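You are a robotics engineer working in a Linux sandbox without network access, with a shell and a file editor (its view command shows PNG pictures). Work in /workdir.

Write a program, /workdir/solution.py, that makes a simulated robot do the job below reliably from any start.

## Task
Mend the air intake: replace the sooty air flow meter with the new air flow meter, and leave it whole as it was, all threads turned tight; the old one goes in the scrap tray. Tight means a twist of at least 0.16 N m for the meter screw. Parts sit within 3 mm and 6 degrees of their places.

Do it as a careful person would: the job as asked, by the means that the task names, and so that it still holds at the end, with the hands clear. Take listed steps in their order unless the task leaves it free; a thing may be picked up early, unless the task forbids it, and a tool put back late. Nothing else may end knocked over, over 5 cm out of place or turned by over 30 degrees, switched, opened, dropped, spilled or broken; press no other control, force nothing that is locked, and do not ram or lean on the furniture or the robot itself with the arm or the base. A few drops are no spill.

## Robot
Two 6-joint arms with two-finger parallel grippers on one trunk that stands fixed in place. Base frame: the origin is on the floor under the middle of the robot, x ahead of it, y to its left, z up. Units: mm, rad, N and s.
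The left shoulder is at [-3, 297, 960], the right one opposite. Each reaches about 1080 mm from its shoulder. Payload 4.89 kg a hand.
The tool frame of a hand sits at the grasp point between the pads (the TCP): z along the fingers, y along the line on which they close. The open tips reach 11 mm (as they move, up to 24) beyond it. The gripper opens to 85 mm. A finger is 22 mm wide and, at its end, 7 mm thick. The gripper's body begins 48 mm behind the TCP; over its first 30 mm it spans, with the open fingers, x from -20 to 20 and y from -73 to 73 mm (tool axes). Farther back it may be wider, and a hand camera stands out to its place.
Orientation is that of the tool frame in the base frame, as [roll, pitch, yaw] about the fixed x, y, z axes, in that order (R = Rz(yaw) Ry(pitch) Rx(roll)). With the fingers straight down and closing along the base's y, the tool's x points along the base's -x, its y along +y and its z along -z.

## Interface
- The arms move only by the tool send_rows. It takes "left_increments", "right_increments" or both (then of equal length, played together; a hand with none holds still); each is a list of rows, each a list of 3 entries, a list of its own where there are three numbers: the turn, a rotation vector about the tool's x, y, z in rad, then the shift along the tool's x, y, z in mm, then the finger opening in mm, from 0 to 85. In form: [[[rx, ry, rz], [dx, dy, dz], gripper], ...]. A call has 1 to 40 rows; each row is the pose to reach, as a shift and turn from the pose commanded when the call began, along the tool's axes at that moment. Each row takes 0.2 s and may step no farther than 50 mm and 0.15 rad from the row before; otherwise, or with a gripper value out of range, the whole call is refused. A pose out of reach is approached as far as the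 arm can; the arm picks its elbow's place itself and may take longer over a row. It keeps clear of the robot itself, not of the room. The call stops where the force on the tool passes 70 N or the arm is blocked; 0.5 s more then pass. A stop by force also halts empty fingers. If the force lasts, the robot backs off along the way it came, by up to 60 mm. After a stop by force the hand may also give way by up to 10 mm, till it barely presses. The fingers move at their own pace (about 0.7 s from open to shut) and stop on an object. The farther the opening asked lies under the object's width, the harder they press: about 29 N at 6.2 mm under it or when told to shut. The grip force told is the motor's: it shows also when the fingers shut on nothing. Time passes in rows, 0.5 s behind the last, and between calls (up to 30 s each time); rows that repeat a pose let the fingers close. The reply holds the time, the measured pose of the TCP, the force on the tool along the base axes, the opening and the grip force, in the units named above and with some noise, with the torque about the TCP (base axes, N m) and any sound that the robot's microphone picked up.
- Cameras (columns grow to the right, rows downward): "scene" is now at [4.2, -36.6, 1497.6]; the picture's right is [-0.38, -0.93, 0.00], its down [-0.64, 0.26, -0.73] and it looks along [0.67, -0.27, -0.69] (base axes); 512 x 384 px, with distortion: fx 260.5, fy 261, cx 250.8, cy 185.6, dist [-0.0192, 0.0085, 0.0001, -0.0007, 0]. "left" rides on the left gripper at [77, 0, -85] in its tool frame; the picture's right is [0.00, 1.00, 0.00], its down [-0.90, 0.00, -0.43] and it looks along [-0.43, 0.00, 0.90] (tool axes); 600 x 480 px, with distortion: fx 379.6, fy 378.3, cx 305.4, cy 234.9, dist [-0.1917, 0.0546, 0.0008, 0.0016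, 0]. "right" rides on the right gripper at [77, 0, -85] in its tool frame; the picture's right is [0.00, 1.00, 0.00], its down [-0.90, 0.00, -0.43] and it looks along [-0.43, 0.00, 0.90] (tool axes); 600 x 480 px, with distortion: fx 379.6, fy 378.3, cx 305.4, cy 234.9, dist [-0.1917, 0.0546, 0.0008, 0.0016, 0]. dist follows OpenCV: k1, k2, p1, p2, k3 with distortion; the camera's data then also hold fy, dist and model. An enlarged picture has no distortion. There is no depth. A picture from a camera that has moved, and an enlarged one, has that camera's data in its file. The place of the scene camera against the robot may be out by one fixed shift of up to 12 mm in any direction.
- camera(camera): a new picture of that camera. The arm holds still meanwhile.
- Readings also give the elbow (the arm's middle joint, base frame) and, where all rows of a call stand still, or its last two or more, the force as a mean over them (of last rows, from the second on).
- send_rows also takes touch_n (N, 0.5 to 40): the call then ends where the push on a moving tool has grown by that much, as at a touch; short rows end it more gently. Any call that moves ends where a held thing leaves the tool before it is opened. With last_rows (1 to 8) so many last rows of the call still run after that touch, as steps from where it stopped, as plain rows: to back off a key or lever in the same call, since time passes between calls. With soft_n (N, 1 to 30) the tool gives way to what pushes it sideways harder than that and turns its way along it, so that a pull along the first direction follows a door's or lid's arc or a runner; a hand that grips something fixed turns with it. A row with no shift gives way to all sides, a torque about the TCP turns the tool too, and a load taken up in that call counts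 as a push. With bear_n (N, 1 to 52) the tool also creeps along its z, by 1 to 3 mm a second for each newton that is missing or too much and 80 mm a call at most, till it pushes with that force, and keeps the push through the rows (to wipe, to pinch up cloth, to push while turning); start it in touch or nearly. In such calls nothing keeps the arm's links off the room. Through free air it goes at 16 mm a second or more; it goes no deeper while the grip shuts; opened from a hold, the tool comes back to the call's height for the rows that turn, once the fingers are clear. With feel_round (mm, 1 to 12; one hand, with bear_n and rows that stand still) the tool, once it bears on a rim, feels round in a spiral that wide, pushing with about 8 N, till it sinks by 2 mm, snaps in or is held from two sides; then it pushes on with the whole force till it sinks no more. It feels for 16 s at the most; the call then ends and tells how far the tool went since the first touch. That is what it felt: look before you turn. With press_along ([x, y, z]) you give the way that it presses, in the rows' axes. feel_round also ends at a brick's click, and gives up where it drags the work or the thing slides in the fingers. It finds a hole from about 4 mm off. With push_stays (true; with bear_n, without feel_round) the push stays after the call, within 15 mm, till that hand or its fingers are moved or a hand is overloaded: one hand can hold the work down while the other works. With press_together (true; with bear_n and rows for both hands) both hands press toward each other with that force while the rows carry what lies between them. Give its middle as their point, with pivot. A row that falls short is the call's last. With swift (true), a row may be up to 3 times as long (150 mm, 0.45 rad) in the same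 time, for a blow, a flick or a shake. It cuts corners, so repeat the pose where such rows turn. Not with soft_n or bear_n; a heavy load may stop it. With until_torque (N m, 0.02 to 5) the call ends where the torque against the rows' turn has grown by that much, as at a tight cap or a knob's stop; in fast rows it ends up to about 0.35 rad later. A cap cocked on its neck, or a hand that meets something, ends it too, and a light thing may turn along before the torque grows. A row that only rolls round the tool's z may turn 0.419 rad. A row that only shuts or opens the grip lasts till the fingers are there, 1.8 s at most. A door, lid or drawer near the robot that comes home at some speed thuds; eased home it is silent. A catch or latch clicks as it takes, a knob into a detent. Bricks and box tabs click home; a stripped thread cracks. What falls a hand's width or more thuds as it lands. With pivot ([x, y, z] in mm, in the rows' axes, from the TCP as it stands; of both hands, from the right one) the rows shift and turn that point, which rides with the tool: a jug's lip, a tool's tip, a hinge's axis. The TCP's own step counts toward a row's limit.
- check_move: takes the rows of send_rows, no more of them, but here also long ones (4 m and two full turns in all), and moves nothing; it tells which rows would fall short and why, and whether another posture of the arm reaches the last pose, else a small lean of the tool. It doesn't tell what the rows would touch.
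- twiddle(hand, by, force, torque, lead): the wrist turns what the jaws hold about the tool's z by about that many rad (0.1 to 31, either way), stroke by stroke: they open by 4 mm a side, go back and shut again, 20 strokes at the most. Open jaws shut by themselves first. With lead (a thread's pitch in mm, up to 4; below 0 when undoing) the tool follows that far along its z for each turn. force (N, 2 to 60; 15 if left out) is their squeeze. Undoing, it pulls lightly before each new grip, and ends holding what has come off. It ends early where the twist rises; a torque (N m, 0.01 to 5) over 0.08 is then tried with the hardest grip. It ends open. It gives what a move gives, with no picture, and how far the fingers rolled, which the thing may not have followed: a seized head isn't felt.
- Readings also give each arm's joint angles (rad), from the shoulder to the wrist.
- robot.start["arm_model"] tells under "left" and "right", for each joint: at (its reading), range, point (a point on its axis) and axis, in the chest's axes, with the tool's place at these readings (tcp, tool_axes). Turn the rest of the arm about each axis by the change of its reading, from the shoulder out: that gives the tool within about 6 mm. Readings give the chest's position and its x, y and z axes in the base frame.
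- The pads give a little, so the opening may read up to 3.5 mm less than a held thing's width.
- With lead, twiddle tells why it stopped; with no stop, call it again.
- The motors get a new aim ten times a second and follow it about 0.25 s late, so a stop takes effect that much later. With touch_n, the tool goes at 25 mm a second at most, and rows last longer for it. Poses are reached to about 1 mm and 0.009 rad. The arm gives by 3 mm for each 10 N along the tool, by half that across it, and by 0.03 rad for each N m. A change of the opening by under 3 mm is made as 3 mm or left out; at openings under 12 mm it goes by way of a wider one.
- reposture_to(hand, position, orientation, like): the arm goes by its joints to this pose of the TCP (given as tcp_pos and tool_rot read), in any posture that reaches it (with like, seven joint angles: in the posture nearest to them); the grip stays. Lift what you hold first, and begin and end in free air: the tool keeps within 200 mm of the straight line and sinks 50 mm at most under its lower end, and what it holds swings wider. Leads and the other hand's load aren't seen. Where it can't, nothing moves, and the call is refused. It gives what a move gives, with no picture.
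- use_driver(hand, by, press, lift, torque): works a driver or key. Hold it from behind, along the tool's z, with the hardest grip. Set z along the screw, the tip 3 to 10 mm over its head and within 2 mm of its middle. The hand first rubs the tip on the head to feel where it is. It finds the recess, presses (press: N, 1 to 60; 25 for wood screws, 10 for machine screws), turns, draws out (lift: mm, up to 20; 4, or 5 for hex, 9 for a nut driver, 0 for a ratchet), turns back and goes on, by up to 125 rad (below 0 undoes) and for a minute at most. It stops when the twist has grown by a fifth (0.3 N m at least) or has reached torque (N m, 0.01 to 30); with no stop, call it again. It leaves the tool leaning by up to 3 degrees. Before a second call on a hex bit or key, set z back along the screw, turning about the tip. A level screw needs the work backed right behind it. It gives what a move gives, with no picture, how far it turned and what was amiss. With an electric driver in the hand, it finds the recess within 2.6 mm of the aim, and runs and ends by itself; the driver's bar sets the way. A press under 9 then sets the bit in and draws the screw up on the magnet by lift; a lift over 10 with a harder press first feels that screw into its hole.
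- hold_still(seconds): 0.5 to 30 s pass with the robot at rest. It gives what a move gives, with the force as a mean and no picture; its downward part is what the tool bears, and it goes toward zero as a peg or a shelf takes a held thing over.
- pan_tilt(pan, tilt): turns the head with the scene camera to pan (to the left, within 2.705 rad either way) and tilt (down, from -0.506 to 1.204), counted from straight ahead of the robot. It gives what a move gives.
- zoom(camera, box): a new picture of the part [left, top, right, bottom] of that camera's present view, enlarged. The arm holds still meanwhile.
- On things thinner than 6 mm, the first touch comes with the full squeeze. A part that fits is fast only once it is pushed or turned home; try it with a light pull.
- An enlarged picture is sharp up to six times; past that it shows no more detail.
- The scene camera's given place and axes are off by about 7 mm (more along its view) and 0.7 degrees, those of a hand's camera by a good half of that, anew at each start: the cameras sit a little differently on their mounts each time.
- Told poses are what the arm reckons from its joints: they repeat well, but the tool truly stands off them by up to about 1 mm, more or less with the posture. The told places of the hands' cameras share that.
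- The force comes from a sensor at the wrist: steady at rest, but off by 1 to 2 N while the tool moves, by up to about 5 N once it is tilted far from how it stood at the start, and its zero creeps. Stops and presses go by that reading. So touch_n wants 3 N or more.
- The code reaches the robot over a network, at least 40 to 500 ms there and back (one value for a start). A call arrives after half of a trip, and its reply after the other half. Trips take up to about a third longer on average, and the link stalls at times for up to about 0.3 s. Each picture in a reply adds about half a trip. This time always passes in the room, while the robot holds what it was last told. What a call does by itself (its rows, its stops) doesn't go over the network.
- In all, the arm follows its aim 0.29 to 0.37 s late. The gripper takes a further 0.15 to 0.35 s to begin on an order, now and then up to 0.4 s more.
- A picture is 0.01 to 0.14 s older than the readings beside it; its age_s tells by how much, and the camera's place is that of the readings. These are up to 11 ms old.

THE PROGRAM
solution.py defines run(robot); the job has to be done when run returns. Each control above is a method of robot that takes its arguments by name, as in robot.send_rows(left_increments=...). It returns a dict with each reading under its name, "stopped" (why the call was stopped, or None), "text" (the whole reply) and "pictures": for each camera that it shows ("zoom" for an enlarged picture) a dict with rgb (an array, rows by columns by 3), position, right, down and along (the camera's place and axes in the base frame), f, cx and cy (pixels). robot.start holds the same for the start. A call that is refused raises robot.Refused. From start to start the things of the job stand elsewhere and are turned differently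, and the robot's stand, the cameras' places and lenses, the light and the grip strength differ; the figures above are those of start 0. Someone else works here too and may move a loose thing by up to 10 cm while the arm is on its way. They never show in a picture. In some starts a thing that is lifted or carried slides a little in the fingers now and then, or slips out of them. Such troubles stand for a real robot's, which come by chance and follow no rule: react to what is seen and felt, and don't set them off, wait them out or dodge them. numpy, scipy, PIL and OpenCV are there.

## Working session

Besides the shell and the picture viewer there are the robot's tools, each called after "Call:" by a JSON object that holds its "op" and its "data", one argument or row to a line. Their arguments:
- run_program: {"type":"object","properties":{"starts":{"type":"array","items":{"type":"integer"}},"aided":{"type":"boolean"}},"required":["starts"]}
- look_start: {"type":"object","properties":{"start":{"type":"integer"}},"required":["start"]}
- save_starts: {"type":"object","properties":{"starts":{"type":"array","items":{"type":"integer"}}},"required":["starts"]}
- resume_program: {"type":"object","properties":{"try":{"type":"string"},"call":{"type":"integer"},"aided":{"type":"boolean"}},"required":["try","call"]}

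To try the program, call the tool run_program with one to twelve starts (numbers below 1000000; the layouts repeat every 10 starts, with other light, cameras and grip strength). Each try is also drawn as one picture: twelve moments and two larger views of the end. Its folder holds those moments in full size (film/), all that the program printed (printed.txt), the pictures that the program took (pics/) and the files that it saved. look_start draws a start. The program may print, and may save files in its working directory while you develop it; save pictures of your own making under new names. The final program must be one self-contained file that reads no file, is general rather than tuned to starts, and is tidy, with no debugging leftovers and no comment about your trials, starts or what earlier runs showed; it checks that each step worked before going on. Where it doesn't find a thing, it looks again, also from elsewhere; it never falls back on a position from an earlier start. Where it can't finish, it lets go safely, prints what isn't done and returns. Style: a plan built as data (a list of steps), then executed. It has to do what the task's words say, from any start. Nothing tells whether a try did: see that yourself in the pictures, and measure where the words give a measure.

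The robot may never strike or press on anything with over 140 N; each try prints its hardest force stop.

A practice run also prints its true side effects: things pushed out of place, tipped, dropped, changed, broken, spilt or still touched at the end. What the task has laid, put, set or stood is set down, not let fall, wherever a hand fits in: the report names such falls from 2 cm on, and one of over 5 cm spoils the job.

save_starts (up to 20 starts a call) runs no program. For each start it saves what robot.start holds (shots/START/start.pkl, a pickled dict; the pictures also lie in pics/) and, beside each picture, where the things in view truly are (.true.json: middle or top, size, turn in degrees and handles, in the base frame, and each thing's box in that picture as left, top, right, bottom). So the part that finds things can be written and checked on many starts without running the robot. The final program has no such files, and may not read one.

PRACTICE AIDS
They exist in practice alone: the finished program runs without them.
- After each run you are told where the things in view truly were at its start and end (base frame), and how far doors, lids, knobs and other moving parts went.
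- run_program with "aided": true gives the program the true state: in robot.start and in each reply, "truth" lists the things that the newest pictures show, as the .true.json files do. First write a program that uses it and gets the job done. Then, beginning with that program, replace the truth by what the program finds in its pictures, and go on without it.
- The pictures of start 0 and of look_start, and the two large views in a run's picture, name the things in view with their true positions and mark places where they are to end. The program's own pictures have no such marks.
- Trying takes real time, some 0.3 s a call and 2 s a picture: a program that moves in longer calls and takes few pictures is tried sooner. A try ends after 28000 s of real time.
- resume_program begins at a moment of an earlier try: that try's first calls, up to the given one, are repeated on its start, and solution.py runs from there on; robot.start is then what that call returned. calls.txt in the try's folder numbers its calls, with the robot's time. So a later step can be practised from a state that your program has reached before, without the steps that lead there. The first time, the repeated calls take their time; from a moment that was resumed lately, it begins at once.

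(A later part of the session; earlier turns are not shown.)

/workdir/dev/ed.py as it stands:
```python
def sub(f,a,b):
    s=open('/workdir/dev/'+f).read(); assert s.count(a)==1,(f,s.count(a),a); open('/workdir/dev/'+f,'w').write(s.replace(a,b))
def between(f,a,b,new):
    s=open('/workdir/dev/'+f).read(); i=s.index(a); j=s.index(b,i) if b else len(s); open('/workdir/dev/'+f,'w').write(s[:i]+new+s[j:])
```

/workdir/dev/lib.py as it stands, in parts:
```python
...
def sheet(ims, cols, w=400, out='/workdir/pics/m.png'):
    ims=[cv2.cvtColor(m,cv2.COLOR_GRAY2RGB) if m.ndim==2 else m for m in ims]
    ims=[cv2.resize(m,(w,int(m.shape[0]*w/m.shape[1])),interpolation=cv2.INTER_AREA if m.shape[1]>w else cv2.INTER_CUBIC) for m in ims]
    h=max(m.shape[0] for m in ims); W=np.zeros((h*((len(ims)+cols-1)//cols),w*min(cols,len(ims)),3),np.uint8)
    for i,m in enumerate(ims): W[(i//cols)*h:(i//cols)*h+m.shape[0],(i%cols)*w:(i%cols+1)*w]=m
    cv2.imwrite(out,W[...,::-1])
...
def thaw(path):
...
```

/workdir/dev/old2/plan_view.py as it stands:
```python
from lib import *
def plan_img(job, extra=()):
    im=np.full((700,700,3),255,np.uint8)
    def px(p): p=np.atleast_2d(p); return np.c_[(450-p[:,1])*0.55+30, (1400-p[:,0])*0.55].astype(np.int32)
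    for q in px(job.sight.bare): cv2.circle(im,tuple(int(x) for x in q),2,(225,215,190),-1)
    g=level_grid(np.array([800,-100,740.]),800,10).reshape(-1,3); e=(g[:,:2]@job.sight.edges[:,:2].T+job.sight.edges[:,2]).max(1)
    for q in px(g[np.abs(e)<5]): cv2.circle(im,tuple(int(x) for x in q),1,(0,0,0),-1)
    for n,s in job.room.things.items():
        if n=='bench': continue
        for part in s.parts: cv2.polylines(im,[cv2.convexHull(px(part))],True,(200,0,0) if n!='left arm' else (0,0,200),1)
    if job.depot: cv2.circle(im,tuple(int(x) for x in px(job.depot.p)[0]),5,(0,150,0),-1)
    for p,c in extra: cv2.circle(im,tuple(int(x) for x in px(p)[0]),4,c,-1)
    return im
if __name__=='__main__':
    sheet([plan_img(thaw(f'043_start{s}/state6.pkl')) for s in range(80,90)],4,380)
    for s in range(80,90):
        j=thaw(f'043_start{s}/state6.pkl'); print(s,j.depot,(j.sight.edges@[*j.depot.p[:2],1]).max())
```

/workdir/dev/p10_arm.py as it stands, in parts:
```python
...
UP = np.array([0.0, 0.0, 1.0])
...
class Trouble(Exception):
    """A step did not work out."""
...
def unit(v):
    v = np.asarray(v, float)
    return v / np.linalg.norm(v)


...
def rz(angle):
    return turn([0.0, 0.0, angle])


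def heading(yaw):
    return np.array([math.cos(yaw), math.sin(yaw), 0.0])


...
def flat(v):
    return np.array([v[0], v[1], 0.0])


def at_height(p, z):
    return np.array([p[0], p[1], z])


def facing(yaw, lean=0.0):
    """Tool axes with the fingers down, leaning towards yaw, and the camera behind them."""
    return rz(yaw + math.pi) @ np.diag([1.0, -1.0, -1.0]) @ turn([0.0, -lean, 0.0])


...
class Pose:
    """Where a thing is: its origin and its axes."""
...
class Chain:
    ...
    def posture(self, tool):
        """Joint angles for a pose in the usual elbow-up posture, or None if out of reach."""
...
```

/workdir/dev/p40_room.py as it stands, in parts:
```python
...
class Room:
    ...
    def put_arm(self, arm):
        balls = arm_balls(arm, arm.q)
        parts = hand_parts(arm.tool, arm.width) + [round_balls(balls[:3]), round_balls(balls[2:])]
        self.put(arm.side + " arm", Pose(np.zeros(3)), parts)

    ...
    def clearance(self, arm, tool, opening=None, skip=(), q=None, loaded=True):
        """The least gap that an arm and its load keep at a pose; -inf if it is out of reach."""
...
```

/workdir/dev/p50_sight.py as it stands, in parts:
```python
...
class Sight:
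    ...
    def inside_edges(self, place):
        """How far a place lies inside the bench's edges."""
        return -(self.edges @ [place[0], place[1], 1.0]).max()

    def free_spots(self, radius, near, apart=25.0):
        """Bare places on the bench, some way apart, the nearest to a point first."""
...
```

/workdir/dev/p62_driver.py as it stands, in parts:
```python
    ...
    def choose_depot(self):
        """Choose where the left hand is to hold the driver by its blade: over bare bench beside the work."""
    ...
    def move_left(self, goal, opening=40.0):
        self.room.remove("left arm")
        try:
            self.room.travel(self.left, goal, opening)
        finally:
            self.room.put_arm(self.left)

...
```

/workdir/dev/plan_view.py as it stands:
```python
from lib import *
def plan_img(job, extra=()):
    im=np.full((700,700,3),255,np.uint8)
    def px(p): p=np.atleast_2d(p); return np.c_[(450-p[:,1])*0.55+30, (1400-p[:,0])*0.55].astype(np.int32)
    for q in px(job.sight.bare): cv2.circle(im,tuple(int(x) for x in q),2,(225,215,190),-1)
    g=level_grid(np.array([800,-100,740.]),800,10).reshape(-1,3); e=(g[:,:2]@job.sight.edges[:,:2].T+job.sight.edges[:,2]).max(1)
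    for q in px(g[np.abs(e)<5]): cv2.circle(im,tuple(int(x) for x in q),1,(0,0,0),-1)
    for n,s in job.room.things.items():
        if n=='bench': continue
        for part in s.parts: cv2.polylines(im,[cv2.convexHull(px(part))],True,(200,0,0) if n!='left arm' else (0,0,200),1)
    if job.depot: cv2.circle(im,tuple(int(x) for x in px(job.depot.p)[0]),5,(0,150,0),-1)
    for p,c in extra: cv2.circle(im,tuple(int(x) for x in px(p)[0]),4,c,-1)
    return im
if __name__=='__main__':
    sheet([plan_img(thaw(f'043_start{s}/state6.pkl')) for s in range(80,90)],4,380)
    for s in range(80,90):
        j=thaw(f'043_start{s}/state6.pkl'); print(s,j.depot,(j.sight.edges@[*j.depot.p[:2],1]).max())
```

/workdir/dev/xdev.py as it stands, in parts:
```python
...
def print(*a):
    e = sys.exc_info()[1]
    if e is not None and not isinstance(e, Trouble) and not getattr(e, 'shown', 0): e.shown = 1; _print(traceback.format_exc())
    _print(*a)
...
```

View /workdir/pics/m.png

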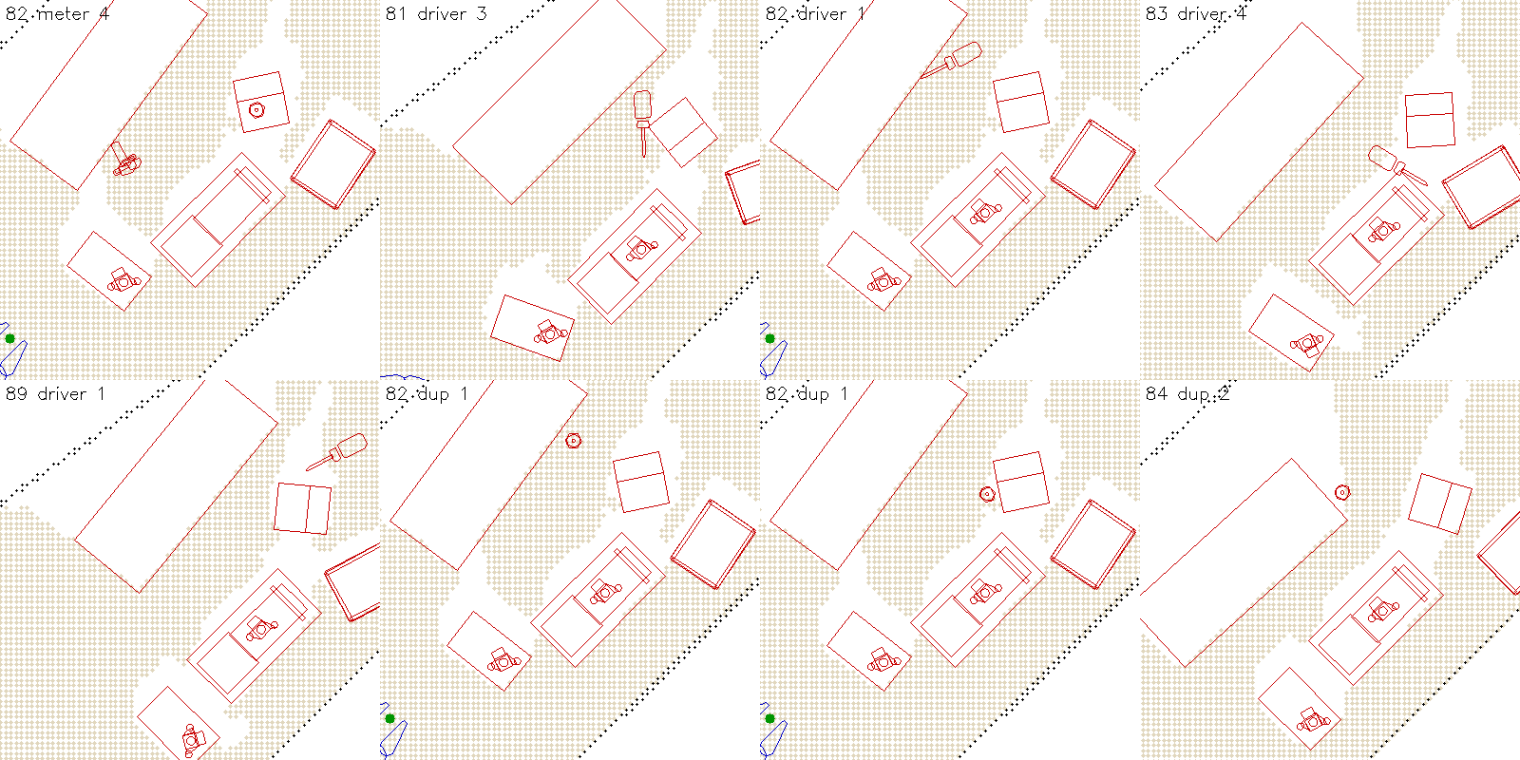

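```bash
cd /workdir/dev; for f in $(grep -l "slipped out" ../runs/*/printed.txt); do echo == $f; grep -v "check_move\|shares" $f | grep -A 12 "^[a-z].*slipped out" | grep "slipped\|grip \[14\|find_loose" | cut -c1-110 | uniq | head -14; done; cat > t37.py <<'E'
from lib import *
job=thaw('043_start81/state6.pkl'); a=job.right
for z in (760,800,850,940):
    out=[]
    for d in range(880,1180,30):
        p=at_height(a.base+d*heading(0.15),z)
        out.append((d,next((l for l in range(0,80,5) if a.chain.posture(Pose(p,facing(0.15,math.radians(l)))) is not None),None)))
    print(z,out)
E
python3 t37.py
```

```text
== ../runs/018_start35/printed.txt
== ../runs/025_start5/printed.txt
drive the first screw: the driver slipped out of the fingers
== ../runs/032_start52/printed.txt
stand the new meter in the meter stand: the new meter slipped out of the fingers
[  49   82.0]   find_loose [new meter] -> P([892.02  50.72 764.83] y-91.0 t67.6)  cpu 3.2
== ../runs/036_start58/printed.txt
undo the second screw: the driver slipped out of the fingers
[ 148  360.4] find_loose [driver] -> P([ 587.06 -105.08  754.8 ] y-101.2 t90.8)  cpu 2.4
== ../runs/037_start62/printed.txt
stand the new meter in the meter stand: the new meter slipped out of the fingers
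[ 153  187.4]   find_loose RAISED the new meter is not to be found
[ 243  291.4]   find_loose RAISED the new meter is not to be found
[ 334  399.4]   find_loose RAISED the new meter is not to be found
== ../runs/038_start62/printed.txt
push the new meter home: the new meter slipped out of the fingers
[ 475  665.2]   grip [14.00] -> 14.00 r p=[ 820.5 -113.3  878.4] f=[ 0.8  0.3 -1.1] m=[-0.04  0.12  0.01] w=14
[ 671  890.4]   find_loose RAISED the new meter is not to be found
[ 881 1136.0]   find_loose RAISED the new meter is not to be found
[1043 1341.5]   find_loose RAISED the new meter is not to be found
== ../runs/038_start71/printed.txt
push the new meter home: the new meter slipped out of the fingers
[ 305  523.9]   grip [14.00] -> 14.10 r p=[ 738.6 -189.9  889.9] f=[-0.3 -0.1  0.1] m=[ 0.02 -0.04 -0.03] w=14
[ 564  846.1]   find_loose RAISED the new meter is not to be found
[ 840 1195.9]   find_loose RAISED the new meter is not to be found
[1152 1593.0]   find_loose RAISED the new meter is not to be found
== ../runs/038_start78/printed.txt
push the new meter home: the new meter slipped out of the fingers
[ 481  975.1]   grip [14.00] -> 14.00 r p=[580.4  -3.1 903.8] f=[0.5 0.2 1. ] m=[0.03 0.07 0.02] w=14.0 q5=0.0
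[ 493  989.4]   find_loose [new meter] -> P([544.96  55.75 755.51] y69.6 t81.3)  cpu 2.8
== ../runs/043_start80/printed.txt
fetch the driver: the driver slipped out of the fingers
[  94  141.4]   grip [14.00] -> 14.10 r p=[ 434.9   18.8 1000.9] f=[ 1.  -0.1 -0.4] m=[0.04 0.13 0.07] w=14.1 
[ 106  155.8] find_loose [driver] -> P([507.86  63.46 866.58] y122.2 t179.9)  cpu 2.7
[ 120  184.7] find_loose [driver] -> P([507.89  63.49 866.81] y122.4 t179.9)  cpu 2.7
[ 130  203.1] find_loose [driver] -> P([507.95  63.58 866.75] y122.7 t179.9)  cpu 2.3
== ../runs/043_start81/printed.txt
stand the driver in its rack: the driver slipped out of the fingers
[ 430  828.8]   grip [14.00] -> 13.90 r p=[523.3 129.5 990.2] f=[-0.3  0.1 -0.3] m=[-0.03 -0.04  0.02] w=13.9 
[ 442  839.3]   find_loose [driver] -> P([359.78 183.38 755.51] y-101.1 t90.4)  cpu 2.8
[ 451  851.5] find_loose [driver] -> P([359.73 183.08 755.91] y-101.3 t90.5)  cpu 2.7
== ../runs/043_start84/printed.txt
stand the new meter in the meter stand: the new meter slipped out of the fingers
[  85  133.7]   grip [14.00] -> 14.00 r p=[521.6 -60.  821.9] f=[-0.4  0.   0.8] m=[-0.02 -0.03 -0.03] w=14.0 
[  97  145.9]   find_loose [new meter] -> P([595.08 -45.74 761.67] y138.6 t71.6)  cpu 2.8
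[ 120  186.9]   find_loose [new meter] -> P([559.35 -63.42 761.48] y111.6 t71.5)  cpu 2.7
stand the driver in its rack: the driver slipped out of the fingers
[ 514 1050.8]   grip [14.00] -> 14.00 r p=[482.1  85.9 904.5] f=[ 1.  -0.9  1.1] m=[0.16 0.14 0.03] w=14.0 q5=
[ 535 1068.6]   find_loose [driver] -> P([641.68 131.82 756.73] y78.2 t91.4)  cpu 3.2
[ 550 1083.5] find_loose [driver] -> P([641.65 132.85 755.52] y77.5 t90.7)  cpu 2.8
== ../runs/043_start85/printed.txt
undo the first screw: the driver slipped out of the fingers
[ 118  217.0]   grip [14.00] -> 13.90 r p=[516.8 -30.1 885.3] f=[0.6 1.7 0.3] m=[-0.22  0.09  0.03] w=13.9 q5=
[ 130  234.9] find_loose [driver] -> P([483.46   3.74 754.44] y88.9 t90.3)  cpu 2.7
undo the first screw: the driver slipped out of the fingers
[ 164  307.9]   grip [14.00] -> 13.90 r p=[517.1 -29.  884.7] f=[-0.3  1.3 -0.2] m=[-0.19 -0.02  0.02] w=13.9 
[ 176  326.6] find_loose [driver] -> P([481.99   3.56 754.72] y109.1 t90.3)  cpu 2.4
stand the driver in its rack: the driver slipped out of the fingers
[ 565 1277.9]   grip [14.00] -> 13.90 r p=[ 580.9  -55.8 1001. ] f=[-0.8  1.4 -0.4] m=[-0.17 -0.09 -0.04] w=13
[ 577 1295.9]   find_loose [driver] -> P([500.03  18.96 754.27] y-164.6 t89.8)  cpu 2.3
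[ 586 1312.4] find_loose [driver] -> P([500.18  18.94 754.47] y-164.8 t90.1)  cpu 2.1
== ../runs/043_start86/printed.txt
undo the first screw: the driver slipped out of the fingers
[ 140  207.9]   grip [14.00] -> 14.00 r p=[569.2 -98.8 914.7] f=[-0.2  0.2 -0.5] m=[-0.03 -0.03 -0.01] w=14.0 
[ 152  220.5] find_loose [driver] -> P([465.79  -8.59 755.23] y53.1 t90.2)  cpu 2.4
lay the old meter in the scrap tray: the old meter slipped out of the fingers
[ 357  622.4]   grip [14.00] -> 14.00 r p=[ 961.9 -485.8  883.7] f=[ 0.8 -0.2 -0.8] m=[0.   0.03 0.03] w=14.0 
[ 373  632.8]   find_loose [old meter] -> P([1015.77 -499.25  760.29] y-165.6 t81.2)  cpu 2.9
== ../runs/043_start88/printed.txt
undo the first screw: the driver slipped out of the fingers
[ 122  195.6]   grip [14.00] -> 14.10 r p=[ 752.8 -187.6  971.2] f=[-0.4 -0.4 -0.1] m=[ 0.06 -0.05 -0.02] w=14
[ 137  212.0] find_loose [driver] -> P([861.65 101.6  754.25] y-162.1 t90.4)  cpu 2.4
[ 147  223.7] find_loose [driver] -> P([861.71 101.94 753.86] y-162.0 t90.3)  cpu 2.4
[ 157  235.6] find_loose [driver] -> P([861.72 101.96 754.03] y-162.2 t90.4)  cpu 2.4
760 [(880, 0), (910, 0), (940, 5), (970, 15), (1000, 20), (1030, 30), (1060, 45), (1090, None), (1120, None), (1150, None)]
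800 [(880, 0), (910, 0), (940, 5), (970, 15), (1000, 20), (1030, 30), (1060, 45), (1090, None), (1120, None), (1150, None)]
850 [(880, 0), (910, 0), (940, 10), (970, 15), (1000, 25), (1030, 30), (1060, 45), (1090, None), (1120, None), (1150, None)]
940 [(880, 0), (910, 5), (940, 10), (970, 20), (1000, 25), (1030, 35), (1060, 45), (1090, None), (1120, None), (1150, None)]
```

```bash
cd /workdir/dev; for s in 85 84 81 86; do echo == $s; grep -v "check_move\|shares" ../runs/043_start$s/printed.txt | grep -B 9 "^[a-z].*slipped out" | cut -c1-215; done
```

```text
== 85
[ 109  197.0]   still_there [driver] -> True  
[ 110  200.9]   feel [P([446.78  50.08 904.57] y179.1 t179.8), 6.00, 5.00] -> 0.33 r p=[446.7  50.1 904.9] f=[-0.1  0.8  0.8] m=[-0.1   0.    0.02] w=40.8 q5=0.68 
[ 111  202.8]   grip [0.00] -> 26.90 r p=[446.8  50.2 905. ] f=[0.2 1.5 1.2] m=[-0.32  0.01  0.  ] w=26.9 q5=0.68 
[ 111  202.8] take [driver, G(w27.0 z[ 0. -0. -1.] y[0. 1. 0.])] -> None  
[ 112  204.8] grip [40.00] -> 40.00 l p=[446.4  58.  845.2] f=[1.7 0.3 1.2] m=[ 0.16  0.04 -0.1 ] w=40.0 q5=-1.51 
[ 113  209.3] feel [P([446.77  50.11 989.74] y179.1 t179.8), 15.00, 5.00] -> 0.14 r p=[446.4  49.9 989.6] f=[-0.3  0.5 -0.8] m=[-0.07 -0.06 -0.01] w=26.9 q5=0.68 
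[ 114  209.3] see_handle [] -> P([ 0.77  0.07 99.08] y-179.9 t179.5)  
[ 116  212.9]    stop: stopped in row 7 (right hand): the held thing left the tool; the commanded pose is now the measured one
[ 116  212.9]    SOUND: heard: thud
undo the first screw: the driver slipped out of the fingers
--
[ 155  287.6]   still_there [driver] -> True  
[ 156  291.8]   feel [P([446.81  49.64 904.84] y179.5 t179.8), 6.00, 5.00] -> -0.04 r p=[446.8  49.3 904.8] f=[-0.1  1.1  0.6] m=[-0.17  0.01  0.02] w=41.7 q5=0.67 
[ 157  293.4]   grip [0.00] -> 26.90 r p=[446.8  49.3 904.9] f=[-0.1  1.7  0.3] m=[-0.09 -0.01  0.04] w=26.9 q5=0.67 
[ 157  293.4] take [driver, G(w27.0 z[-0.  0. -1.] y[-0. -1.  0.])] -> None  
[ 158  295.4] grip [40.00] -> 40.00 l p=[446.4  57.7 845.1] f=[2.1 1.  0.8] m=[ 0.05  0.05 -0.17] w=40.0 q5=-1.51 
[ 159  299.9] feel [P([446.81  49.49 989.85] y179.4 t179.8), 15.00, 5.00] -> 0.45 r p=[446.2  49.2 989.4] f=[-0.7  1.2 -0.8] m=[-0.17 -0.09 -0.01] w=26.9 q5=0.67 
[ 160  299.9] see_handle [] -> P([ 0.74  0.38 98.79] y0.2 t179.6)  
[ 162  303.8]    stop: stopped in row 7 (right hand): the held thing left the tool; the commanded pose is now the measured one
[ 162  303.8]    SOUND: heard: thud, thud
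undo the first screw: the driver slipped out of the fingers
--
[ 557 1261.7]   feel [P([443.3   49.54 906.66] y177.0 t164.7), 6.00, 5.00] -> -0.03 r p=[443.2  49.5 906.6] f=[-0.9  1.9 -0.4] m=[-0.24 -0.09 -0.06] w=40.5 q5=0.77 
[ 558 1263.4]   grip [0.00] -> 27.20 r p=[443.3  49.6 906.7] f=[-0.6  2.9 -0.2] m=[-0.4  -0.14 -0.07] w=27.2 q5=0.77 
[ 558 1263.4] take [driver, G(w27.0 z[ 0.13  0.22 -0.97] y[-0.87  0.5   0.  ])] -> None  
[ 559 1265.5] grip [40.00] -> 40.00 l p=[445.8  56.7 845.1] f=[1.6 0.6 0.8] m=[ 0.1   0.03 -0.11] w=40.0 q5=-1.52 
[ 560 1270.1] feel [P([443.28  49.54 991.66] y177.0 t164.8), 15.00, 5.00] -> 0.06 r p=[443.5  49.1 991.6] f=[-1.3  1.8 -1.3] m=[-0.21 -0.18 -0.07] w=27.2 q5=0.77 
[ 561 1270.1] see_handle [] -> P([24.07  0.43 98.87] y-118.9 t164.7)  
[ 561 1270.1] place_for_load  -> P([1010.08 -367.13  745.57] y-27.3 t0.0)  
[ 563 1273.8]    stop: stopped in row 7 (right hand): the held thing left the tool; the commanded pose is now the measured one
[ 563 1273.8]    SOUND: heard: thud, thud
stand the driver in its rack: the driver slipped out of the fingers
== 84
[  79  119.6]   feel [P([ 705.75 -164.69  774.61] y170.8 t170.1), 6.00, 5.00] -> -0.67 r p=[ 705.9 -165.3  773.9] f=[ 0.3 -0.3  0.9] m=[ 0.03  0.07 -0.02] w=42.0 q5=0.32 
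[  80  122.1]   grip [0.00] -> 28.00 r p=[ 705.7 -165.   774.3] f=[ 0.2 -0.7  0.7] m=[ 0.1   0.03 -0.01] w=28.0 q5=0.32 
[  80  122.1] take [new meter, G(w28.0 z[ 0. -1. -0.] y[1. 0. 0.])] -> None  
[  81  126.5] feel [P([ 705.76 -164.88  859.4 ] y170.8 t170.0), 15.00, 5.00] -> 0.90 r p=[ 705.6 -164.9  858.5] f=[-0.1  0.1  0.2] m=[-0.02  0.   -0.03] w=28.0 q5=0.32 
[  81  126.5] place_for_load  -> None  
[  81  126.5]   place_for_load  -> P([517.66 -44.   754.4 ] y23.6 t81.4)  
[  83  130.0]      stop: stopped in row 12 (right hand): the held thing left the tool; the commanded pose is now the measured one
[  83  130.0]      SOUND: heard: thud
[  83  130.0] lay_handier RAISED the new meter slipped out of the fingers
stand the new meter in the meter stand: the new meter slipped out of the fingers
--
[ 504 1031.8] tighten [] -> True r p=[ 858.2 -257.9  940.9] f=[-0.2 -0.3 10.7] m=[0.03 0.3  0.26] w=26.8 q5=-1.28 
[ 506 1036.2] feel [P([ 858.2 -257.9  970.9] y-103.4 t179.8), 22.00, 3.00] -> 4.60 r p=[ 858.2 -257.8  966.3] f=[ 0.4 -0.3 -0.8] m=[0.08 0.1  0.02] w=26.8 q5=-1.30 
[ 506 1036.2] ==== 15 stand the driver in its rack
[ 506 1036.2] choose_grasp  -> G(w27.0 z[ 0.5  -0.   -0.87] y[0. 1. 0.])  
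[ 506 1036.2]   place_for_load  -> P([481.27  85.96 805.27] y120.0 t0.0)  
[ 509 1041.9]   see_handle [] -> P([ 1.16  0.65 98.98] y60.1 t179.4)  
[ 512 1047.3]        stop: stopped in row 14 (right hand): the held thing left the tool; the commanded pose is now the measured one
[ 512 1047.3]   feel RAISED the driver slipped out of the fingers
[ 512 1047.3] pass_driver RAISED the driver slipped out of the fingers
stand the driver in its rack: the driver slipped out of the fingers
== 81
[ 417  804.9] stroke [[ 822.53 -293.3   846.92], 4.71, 35, 0.14] -> 10.74 r p=[ 822.  -292.4  940.7] f=[-0.1 -0.1  0.1] m=[ 0.    0.   -0.01] w=26.8 q5=-1.70 
[ 424  815.8] tighten [] -> True r p=[ 822.2 -292.2  940.7] f=[-1.9 -0.2 10.5] m=[-0.07  0.05  0.27] w=26.8 q5=-1.46 
[ 426  819.9] feel [P([ 822.2 -292.1  970.7] y-95.6 t179.5), 22.00, 3.00] -> 6.10 r p=[ 822.7 -292.3  964.6] f=[-0.6  0.4 -1.5] m=[-0.05 -0.08  0.  ] w=26.8 q5=-1.48 
[ 426  819.9] ==== 15 stand the driver in its rack
[ 426  819.9] choose_grasp  -> G(w27.0 z[ 0.42 -0.   -0.91] y[0. 1. 0.])  
[ 426  819.9]   place_for_load  -> P([522.65 130.2  806.18] y120.0 t0.0)  
[ 428  825.4]      stop: stopped in row 20 (right hand): the held thing left the tool; the commanded pose is now the measured one
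[ 428  825.4]      SOUND: heard: thud
[ 428  825.4] pass_driver RAISED the driver slipped out of the fingers
stand the driver in its rack: the driver slipped out of the fingers
== 86
[ 128  191.8]   feel [P([445.25  50.18 905.74] y176.9 t178.2), 6.00, 5.00] -> -0.23 r p=[445.4  49.9 905.5] f=[ 0.  -0.2 -0.2] m=[ 0.05 -0.02  0.  ] w=40.8 q5=0.71 
[ 129  193.3]   grip [0.00] -> 27.20 r p=[445.4  50.  905.7] f=[ 0.  -0.8 -0.4] m=[ 0.12 -0.01  0.04] w=27.2 q5=0.71 
[ 129  193.3] take [driver, G(w27.0 z[ 0. -0. -1.] y[0.87 0.5  0.  ])] -> None  
[ 130  194.9] grip [40.00] -> 40.00 l p=[445.7  57.6 845.9] f=[-0.3  0.6 -0.5] m=[-0.15 -0.04  0.09] w=40.0 q5=-1.52 
[ 131  199.1] feel [P([445.32  50.08 990.68] y176.9 t178.2), 15.00, 5.00] -> 0.28 r p=[445.1  50.5 990.4] f=[ 0.1 -0.2 -0.9] m=[ 0.02  0.01 -0.01] w=26.8 q5=0.71 
[ 132  199.1] see_handle [] -> P([ 0.92 -0.17 97.06] y120.0 t179.5)  
[ 135  201.7]   see_handle [] -> P([ 0.83 -0.06 97.1 ] y120.0 t179.6)  
[ 136  201.7] inspect_driver [] -> [P([ 0.62  0.25 97.1 ] y120.0 t179.6), 0.98]  
[ 138  204.3]    stop: stopped in row 6 (right hand): the held thing left the tool; the commanded pose is now the measured one
undo the first screw: the driver slipped out of the fingers
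--
[ 346  605.5] take [old meter, G(w28.0 z[ 0.    0.5  -0.87] y[1. 0. 0.])] -> None  
[ 347  609.7]      SOUND: heard: pop
[ 347  609.7] feel [P([ 807.08 -275.74  955.38] y45.2 t150.0), 30.00, 5.00] -> -2.22 r p=[ 806.5 -276.1  957.6] f=[ 1.1  0.5 -1.7] m=[0.02 0.05 0.03] w=28.1 q5=2.31 
[ 347  609.7] place_for_load  -> P([ 973.81 -485.7   768.53] y90.0 t68.3)  
[ 350  614.8] still_stands [tray] -> False  
[ 353  617.4] find_standing [tray] -> P([ 985.57 -486.01  741.61] y-10.3 t0.0)  
[ 353  617.4] place_for_load  -> P([ 975.05 -485.51  768.53] y90.0 t68.3)  
[ 355  619.0]    stop: stopped in row 3 (right hand): the held thing left the tool; the commanded pose is now the measured one
[ 355  619.0]    SOUND: heard: thud
lay the old meter in the scrap tray: the old meter slipped out of the fingers
```

```bash
cd /workdir/dev; export OMP_NUM_THREADS=1; cat > t38.py <<'E'
from plan_view import *
ims=[]
for s in range(80,90):
    j=thaw(f'043_start{s}/state4.pkl'); t=time.time(); j.choose_depot()
    j.left.tool=j.left_post; j.left.q=j.left.chain.posture(j.left_post); j.left.width=40; j.room.put_arm(j.left)
    print(s,j.depot,round(j.sight.inside_edges(j.depot.p)),round(np.linalg.norm(flat(j.depot.p-j.room['stand'].p))),round(np.linalg.norm(flat(j.depot.p-j.right.base))),j.left.q,round(time.time()-t,1)); ims.append(plan_img(j))
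sheet(ims,4,380)
E
python3 t38.py
```

```text
80 P([425.054  31.007 805.284] y-180.0 t0.0) 125 242 580 [ 0.077  0.559  2.449  3.172  0.443 -1.39 ] 0.4
81 P([522.653 130.198 806.183] y-180.0 t0.0) 126 236 719 [-0.156  0.471  2.252  2.403  0.462 -1.926] 0.5
82 P([642.023 213.41  805.955] y-135.0 t0.0) 148 230 860 [-0.212  0.778  2.264  3.902  0.705 -0.579] 0.8
83 P([473.693 101.987 805.751] y-180.0 t0.0) 113 241 666 [-0.105  0.446  2.382  2.607  0.448 -1.815] 0.5
84 P([481.266  85.961 805.272] y-180.0 t0.0) 127 241 659 [-0.064  0.485  2.355  2.704  0.441 -1.722] 0.4
85 P([445.772  49.87  805.572] y-180.0 t0.0) 134 241 608 [ 0.024  0.525  2.422  2.999  0.437 -1.513] 0.4
86 P([445.917  49.58  806.608] y-180.0 t0.0) 134 241 608 [ 0.025  0.523  2.42   2.998  0.437 -1.511] 0.4
87 P([615.947 156.254 805.353] y-135.0 t0.0) 177 220 801 [-0.078  0.794  2.284  4.026  0.811 -0.459] 0.4
88 P([565.153 167.026 804.476] y-150.0 t0.0) 134 219 774 [-0.202  0.708  2.401  3.705  0.536 -0.903] 0.4
89 P([446.057  50.734 806.139] y-180.0 t0.0) 120 241 609 [ 0.022  0.523  2.421  2.992  0.437 -1.518] 0.4
```

View /workdir/pics/m.png

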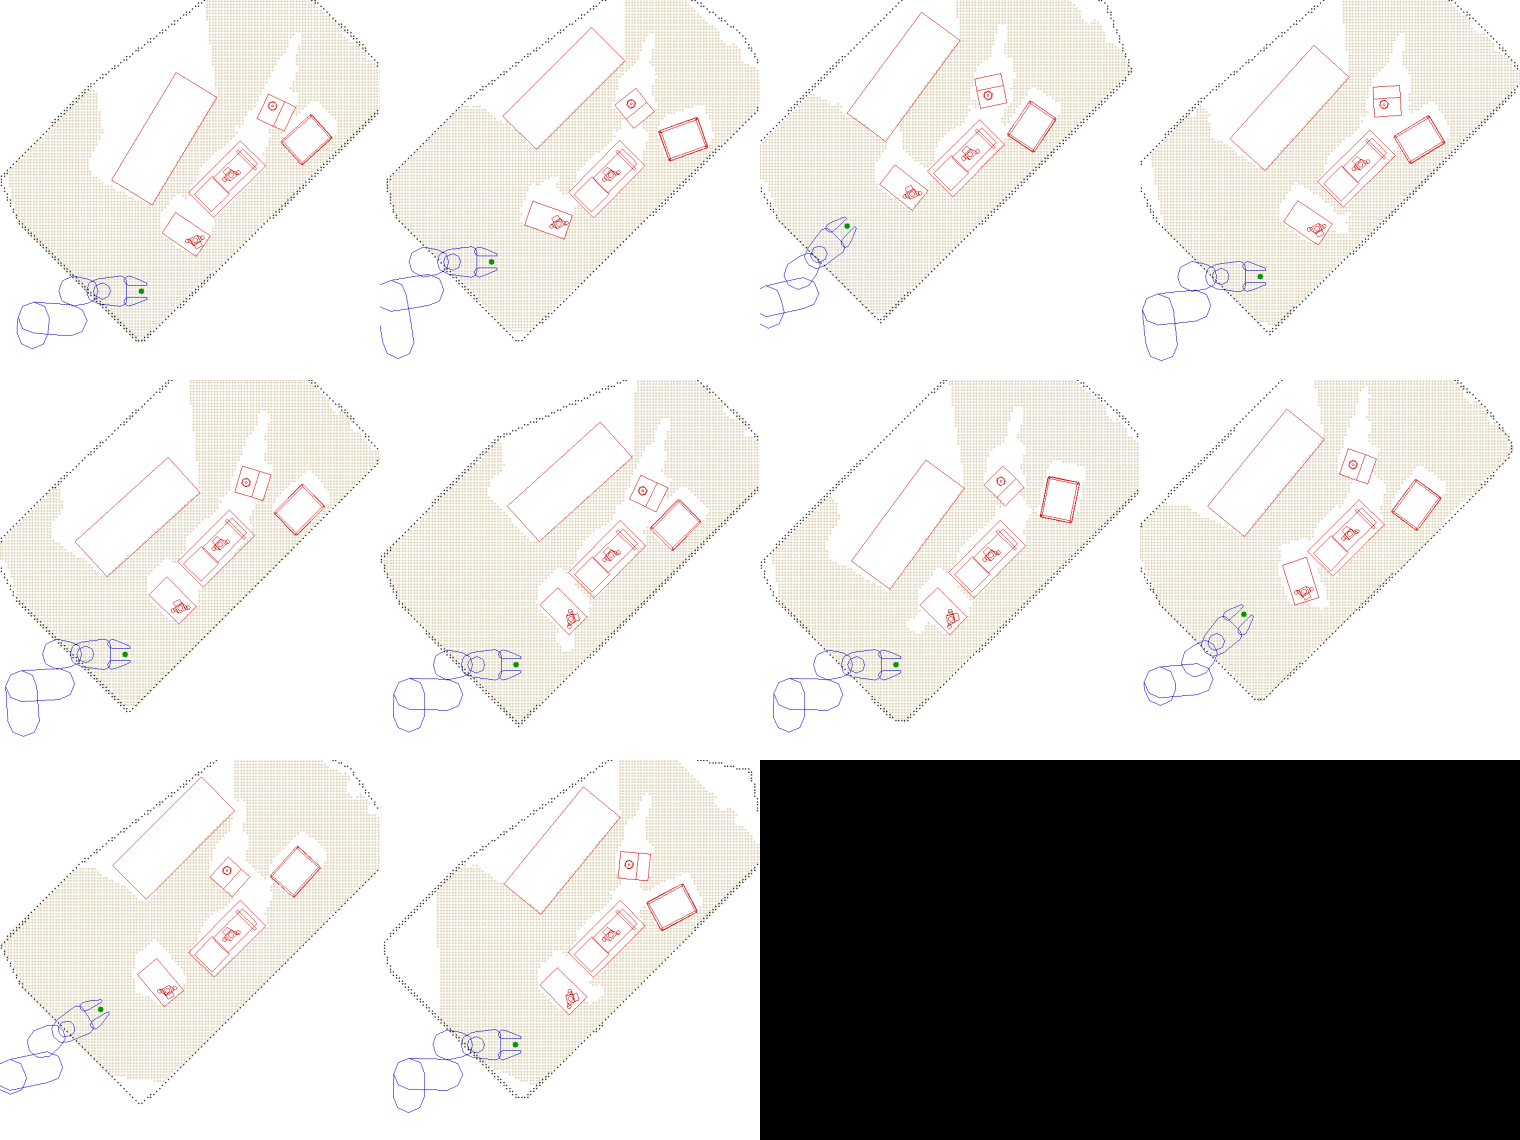

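```bash
cd /workdir/dev; export OMP_NUM_THREADS=1; cat > e27.py <<'E'
from ed import *
between('p62_driver.py','    def choose_depot(self):','    def move_left(self','''    def choose_depot(self):
        """Choose where the left hand is to hold the driver by its blade: over bare bench beside the work,
        well inside the bench's edges."""
        left, stand = self.left, self.room["stand"].p
        aside = stand + 240.0 * unit(flat(stand - self.room["intake"].p))
        options = []
        for spot in self.sight.free_spots(70.0, aside, 35.0):
            over = [Pose(spot + 170.0 * UP, facing(yaw)) for yaw in (-1.5, 0.0, 1.5)]
            cramped = max(0.0, 70.0 - min(self.room.clearance(self.right, tool, 40.0, ("left arm",)) for tool in over))
            cost = np.linalg.norm(spot - aside) / 400.0 + (cramped - min(self.sight.inside_edges(spot), 240.0)) / 150.0
            for yaw in np.radians([-45, -60, -75, -90, -30]) if np.linalg.norm(spot - stand) > 210.0 else ():
                depot, axes = Pose(spot + 65.0 * UP, rz(yaw - math.pi / 2)), facing(yaw, math.radians(65))
                tool = Pose(depot(37.0 * UP) - 8.0 * axes[:, 2], axes)
                q = left.chain.posture(tool)
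                if q is not None and self.room.clearance(left, tool, 40.0, ("left arm",)) > 18.0:
                    slack = np.minimum(q - left.chain.range[:, 0], left.chain.range[:, 1] - q).min()
                    options.append((cost - min(slack, 0.45), depot, tool))
        if not options:
            raise Trouble("there is no room to pass the driver from hand to hand")
        _, self.depot, self.left_post = min(options, key=lambda option: option[0])

''')
E
python3 e27.py; python3 t38.py
```

```text
80 P([605.054 101.007 805.284] y-135.0 t0.0) 205 220 754 [ 0.064  0.808  2.247  4.07   0.929 -0.356] 0.6
81 P([642.653 160.198 806.183] y-135.0 t0.0) 188 221 822 [-0.083  0.798  2.216  3.96   0.807 -0.463] 0.7
82 P([662.023 233.41  805.955] y-135.0 t0.0) 148 237 889 [-0.248  0.778  2.22   3.83   0.678 -0.617] 0.9
83 P([663.693 151.987 805.751] y-135.0 t0.0) 212 210 832 [-0.06   0.812  2.149  3.92   0.826 -0.445] 0.6
84 P([631.266 135.961 805.272] y-135.0 t0.0) 198 212 797 [-0.025  0.804  2.221  4.001  0.854 -0.418] 0.6
85 P([665.772 109.87  805.572] y-135.0 t0.0) 247 224 805 [ 0.035  0.829  2.099  3.931  0.905 -0.375] 0.7
86 P([615.917 119.58  806.608] y-135.0 t0.0) 202 230 775 [ 0.015  0.802  2.243  4.039  0.888 -0.389] 0.8
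87 P([705.947 186.254 805.353] y-135.0 t0.0) 219 221 886 [-0.126  0.827  2.059  3.806  0.772 -0.499] 0.7
88 P([685.153 177.026 804.476] y-135.0 t0.0) 212 212 864 [-0.112  0.819  2.112  3.86   0.784 -0.487] 0.7
89 P([656.057 110.734 806.139] y-135.0 t0.0) 226 222 798 [ 0.034  0.823  2.125  3.951  0.904 -0.376] 0.6
```

View /workdir/pics/m.png

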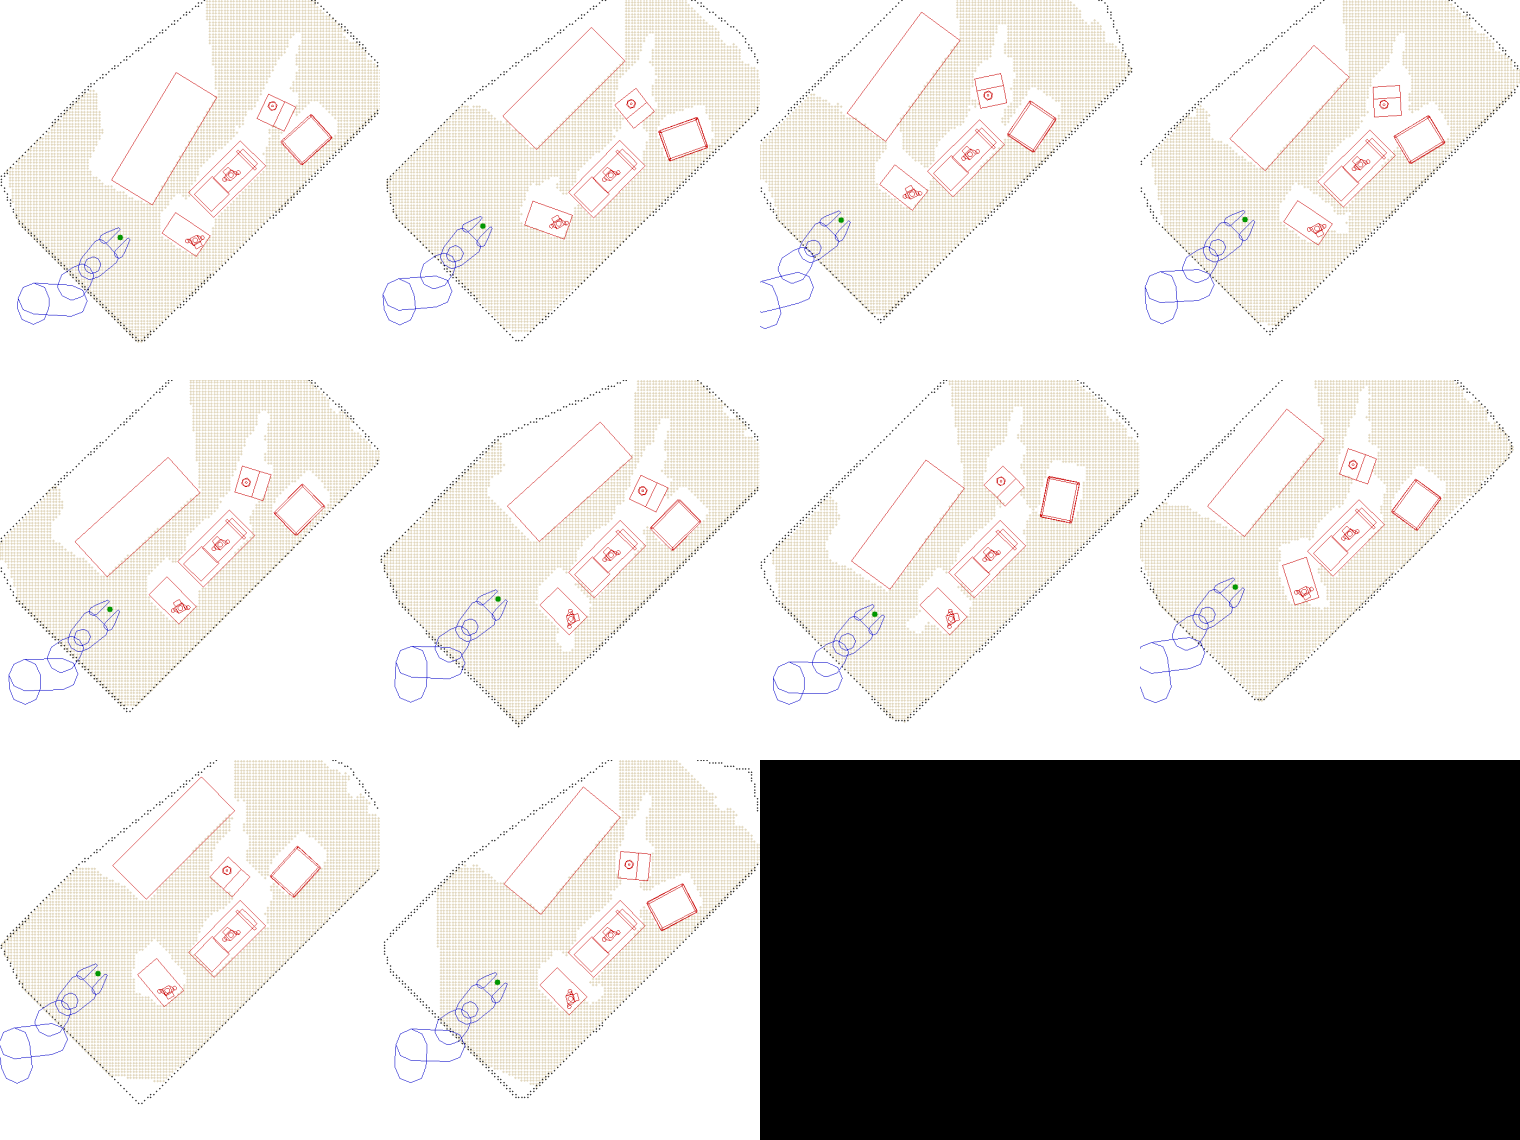

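```bash
cd /workdir/dev; ls; wc -l p*.py; ls ../runs | tail -30
```

```text
base.py
brief.sh
build.py
cover.pkl
e1.py
e10.py
e11.py
e12.py
e13.py
e14.py
e15.py
e16.py
e17.py
e18.py
e19.py
e2.py
e20.py
e21.py
e22.py
e23.py
e24.py
e25.py
e26.py
e27.py
e3.py
e4.py
e5.py
e6.py
e7.py
e8.py
e9.py
ed.py
kin2.py
kin_test.py
lib.py
mont.py
mount16.npy
mount2.npy
mount20.npy
mount21.npy
mount22.npy
mount23.npy
mount24.npy
mount25.npy
mount26.npy
mount27.npy
mount28.npy
mount29.npy
mount4.npy
mount5.npy
nopad.py
old
old2
p00_head.py
p10_arm.py
p20_view.py
p25_eye.py
p30_shape.py
p35_things.py
p40_room.py
p50_sight.py
p60_job.py
p62_driver.py
p64_screws.py
p90_plan.py
pic_at.py
plan_view.py
pose_029_start42.pkl
pose_029_start43.pkl
show.sh
t1.py
t10.py
t11.py
t12.py
t13.py
t14.py
t15.py
t16.py
t17.py
t18.py
t19.py
t2.py
t20.py
t21.py
t22.py
t23.py
t24.py
t25.py
t26.py
t27.py
t28.py
t29.py
t3.py
t30.py
t31.py
t32.py
t33.py
t34.py
t35.py
t36.py
t37.py
t38.py
t4.py
t5.py
t6.py
t7.py
t8.py
t9.py
triples.pkl
x1.py
x2.py
x3.py
x4.py
x5.py
x6.py
xdev.py
xtra.py
    12 p00_head.py
   306 p10_arm.py
   192 p20_view.py
    41 p25_eye.py
   280 p30_shape.py
   181 p35_things.py
   174 p40_room.py
   437 p50_sight.py
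   378 p60_job.py
   144 p62_driver.py
   173 p64_screws.py
    50 p90_plan.py
     8 pic_at.py
    17 plan_view.py
  2393 total
034_start58
035_start58
036_start58
037_start60
037_start62
037_start64
037_start66
037_start67
038_start62
038_start67
038_start71
038_start72
038_start73
038_start75
038_start77
038_start78
039_start78
040_start78
041_start71
042_start62
043_start80
043_start81
043_start82
043_start83
043_start84
043_start85
043_start86
043_start87
043_start88
043_start89
```

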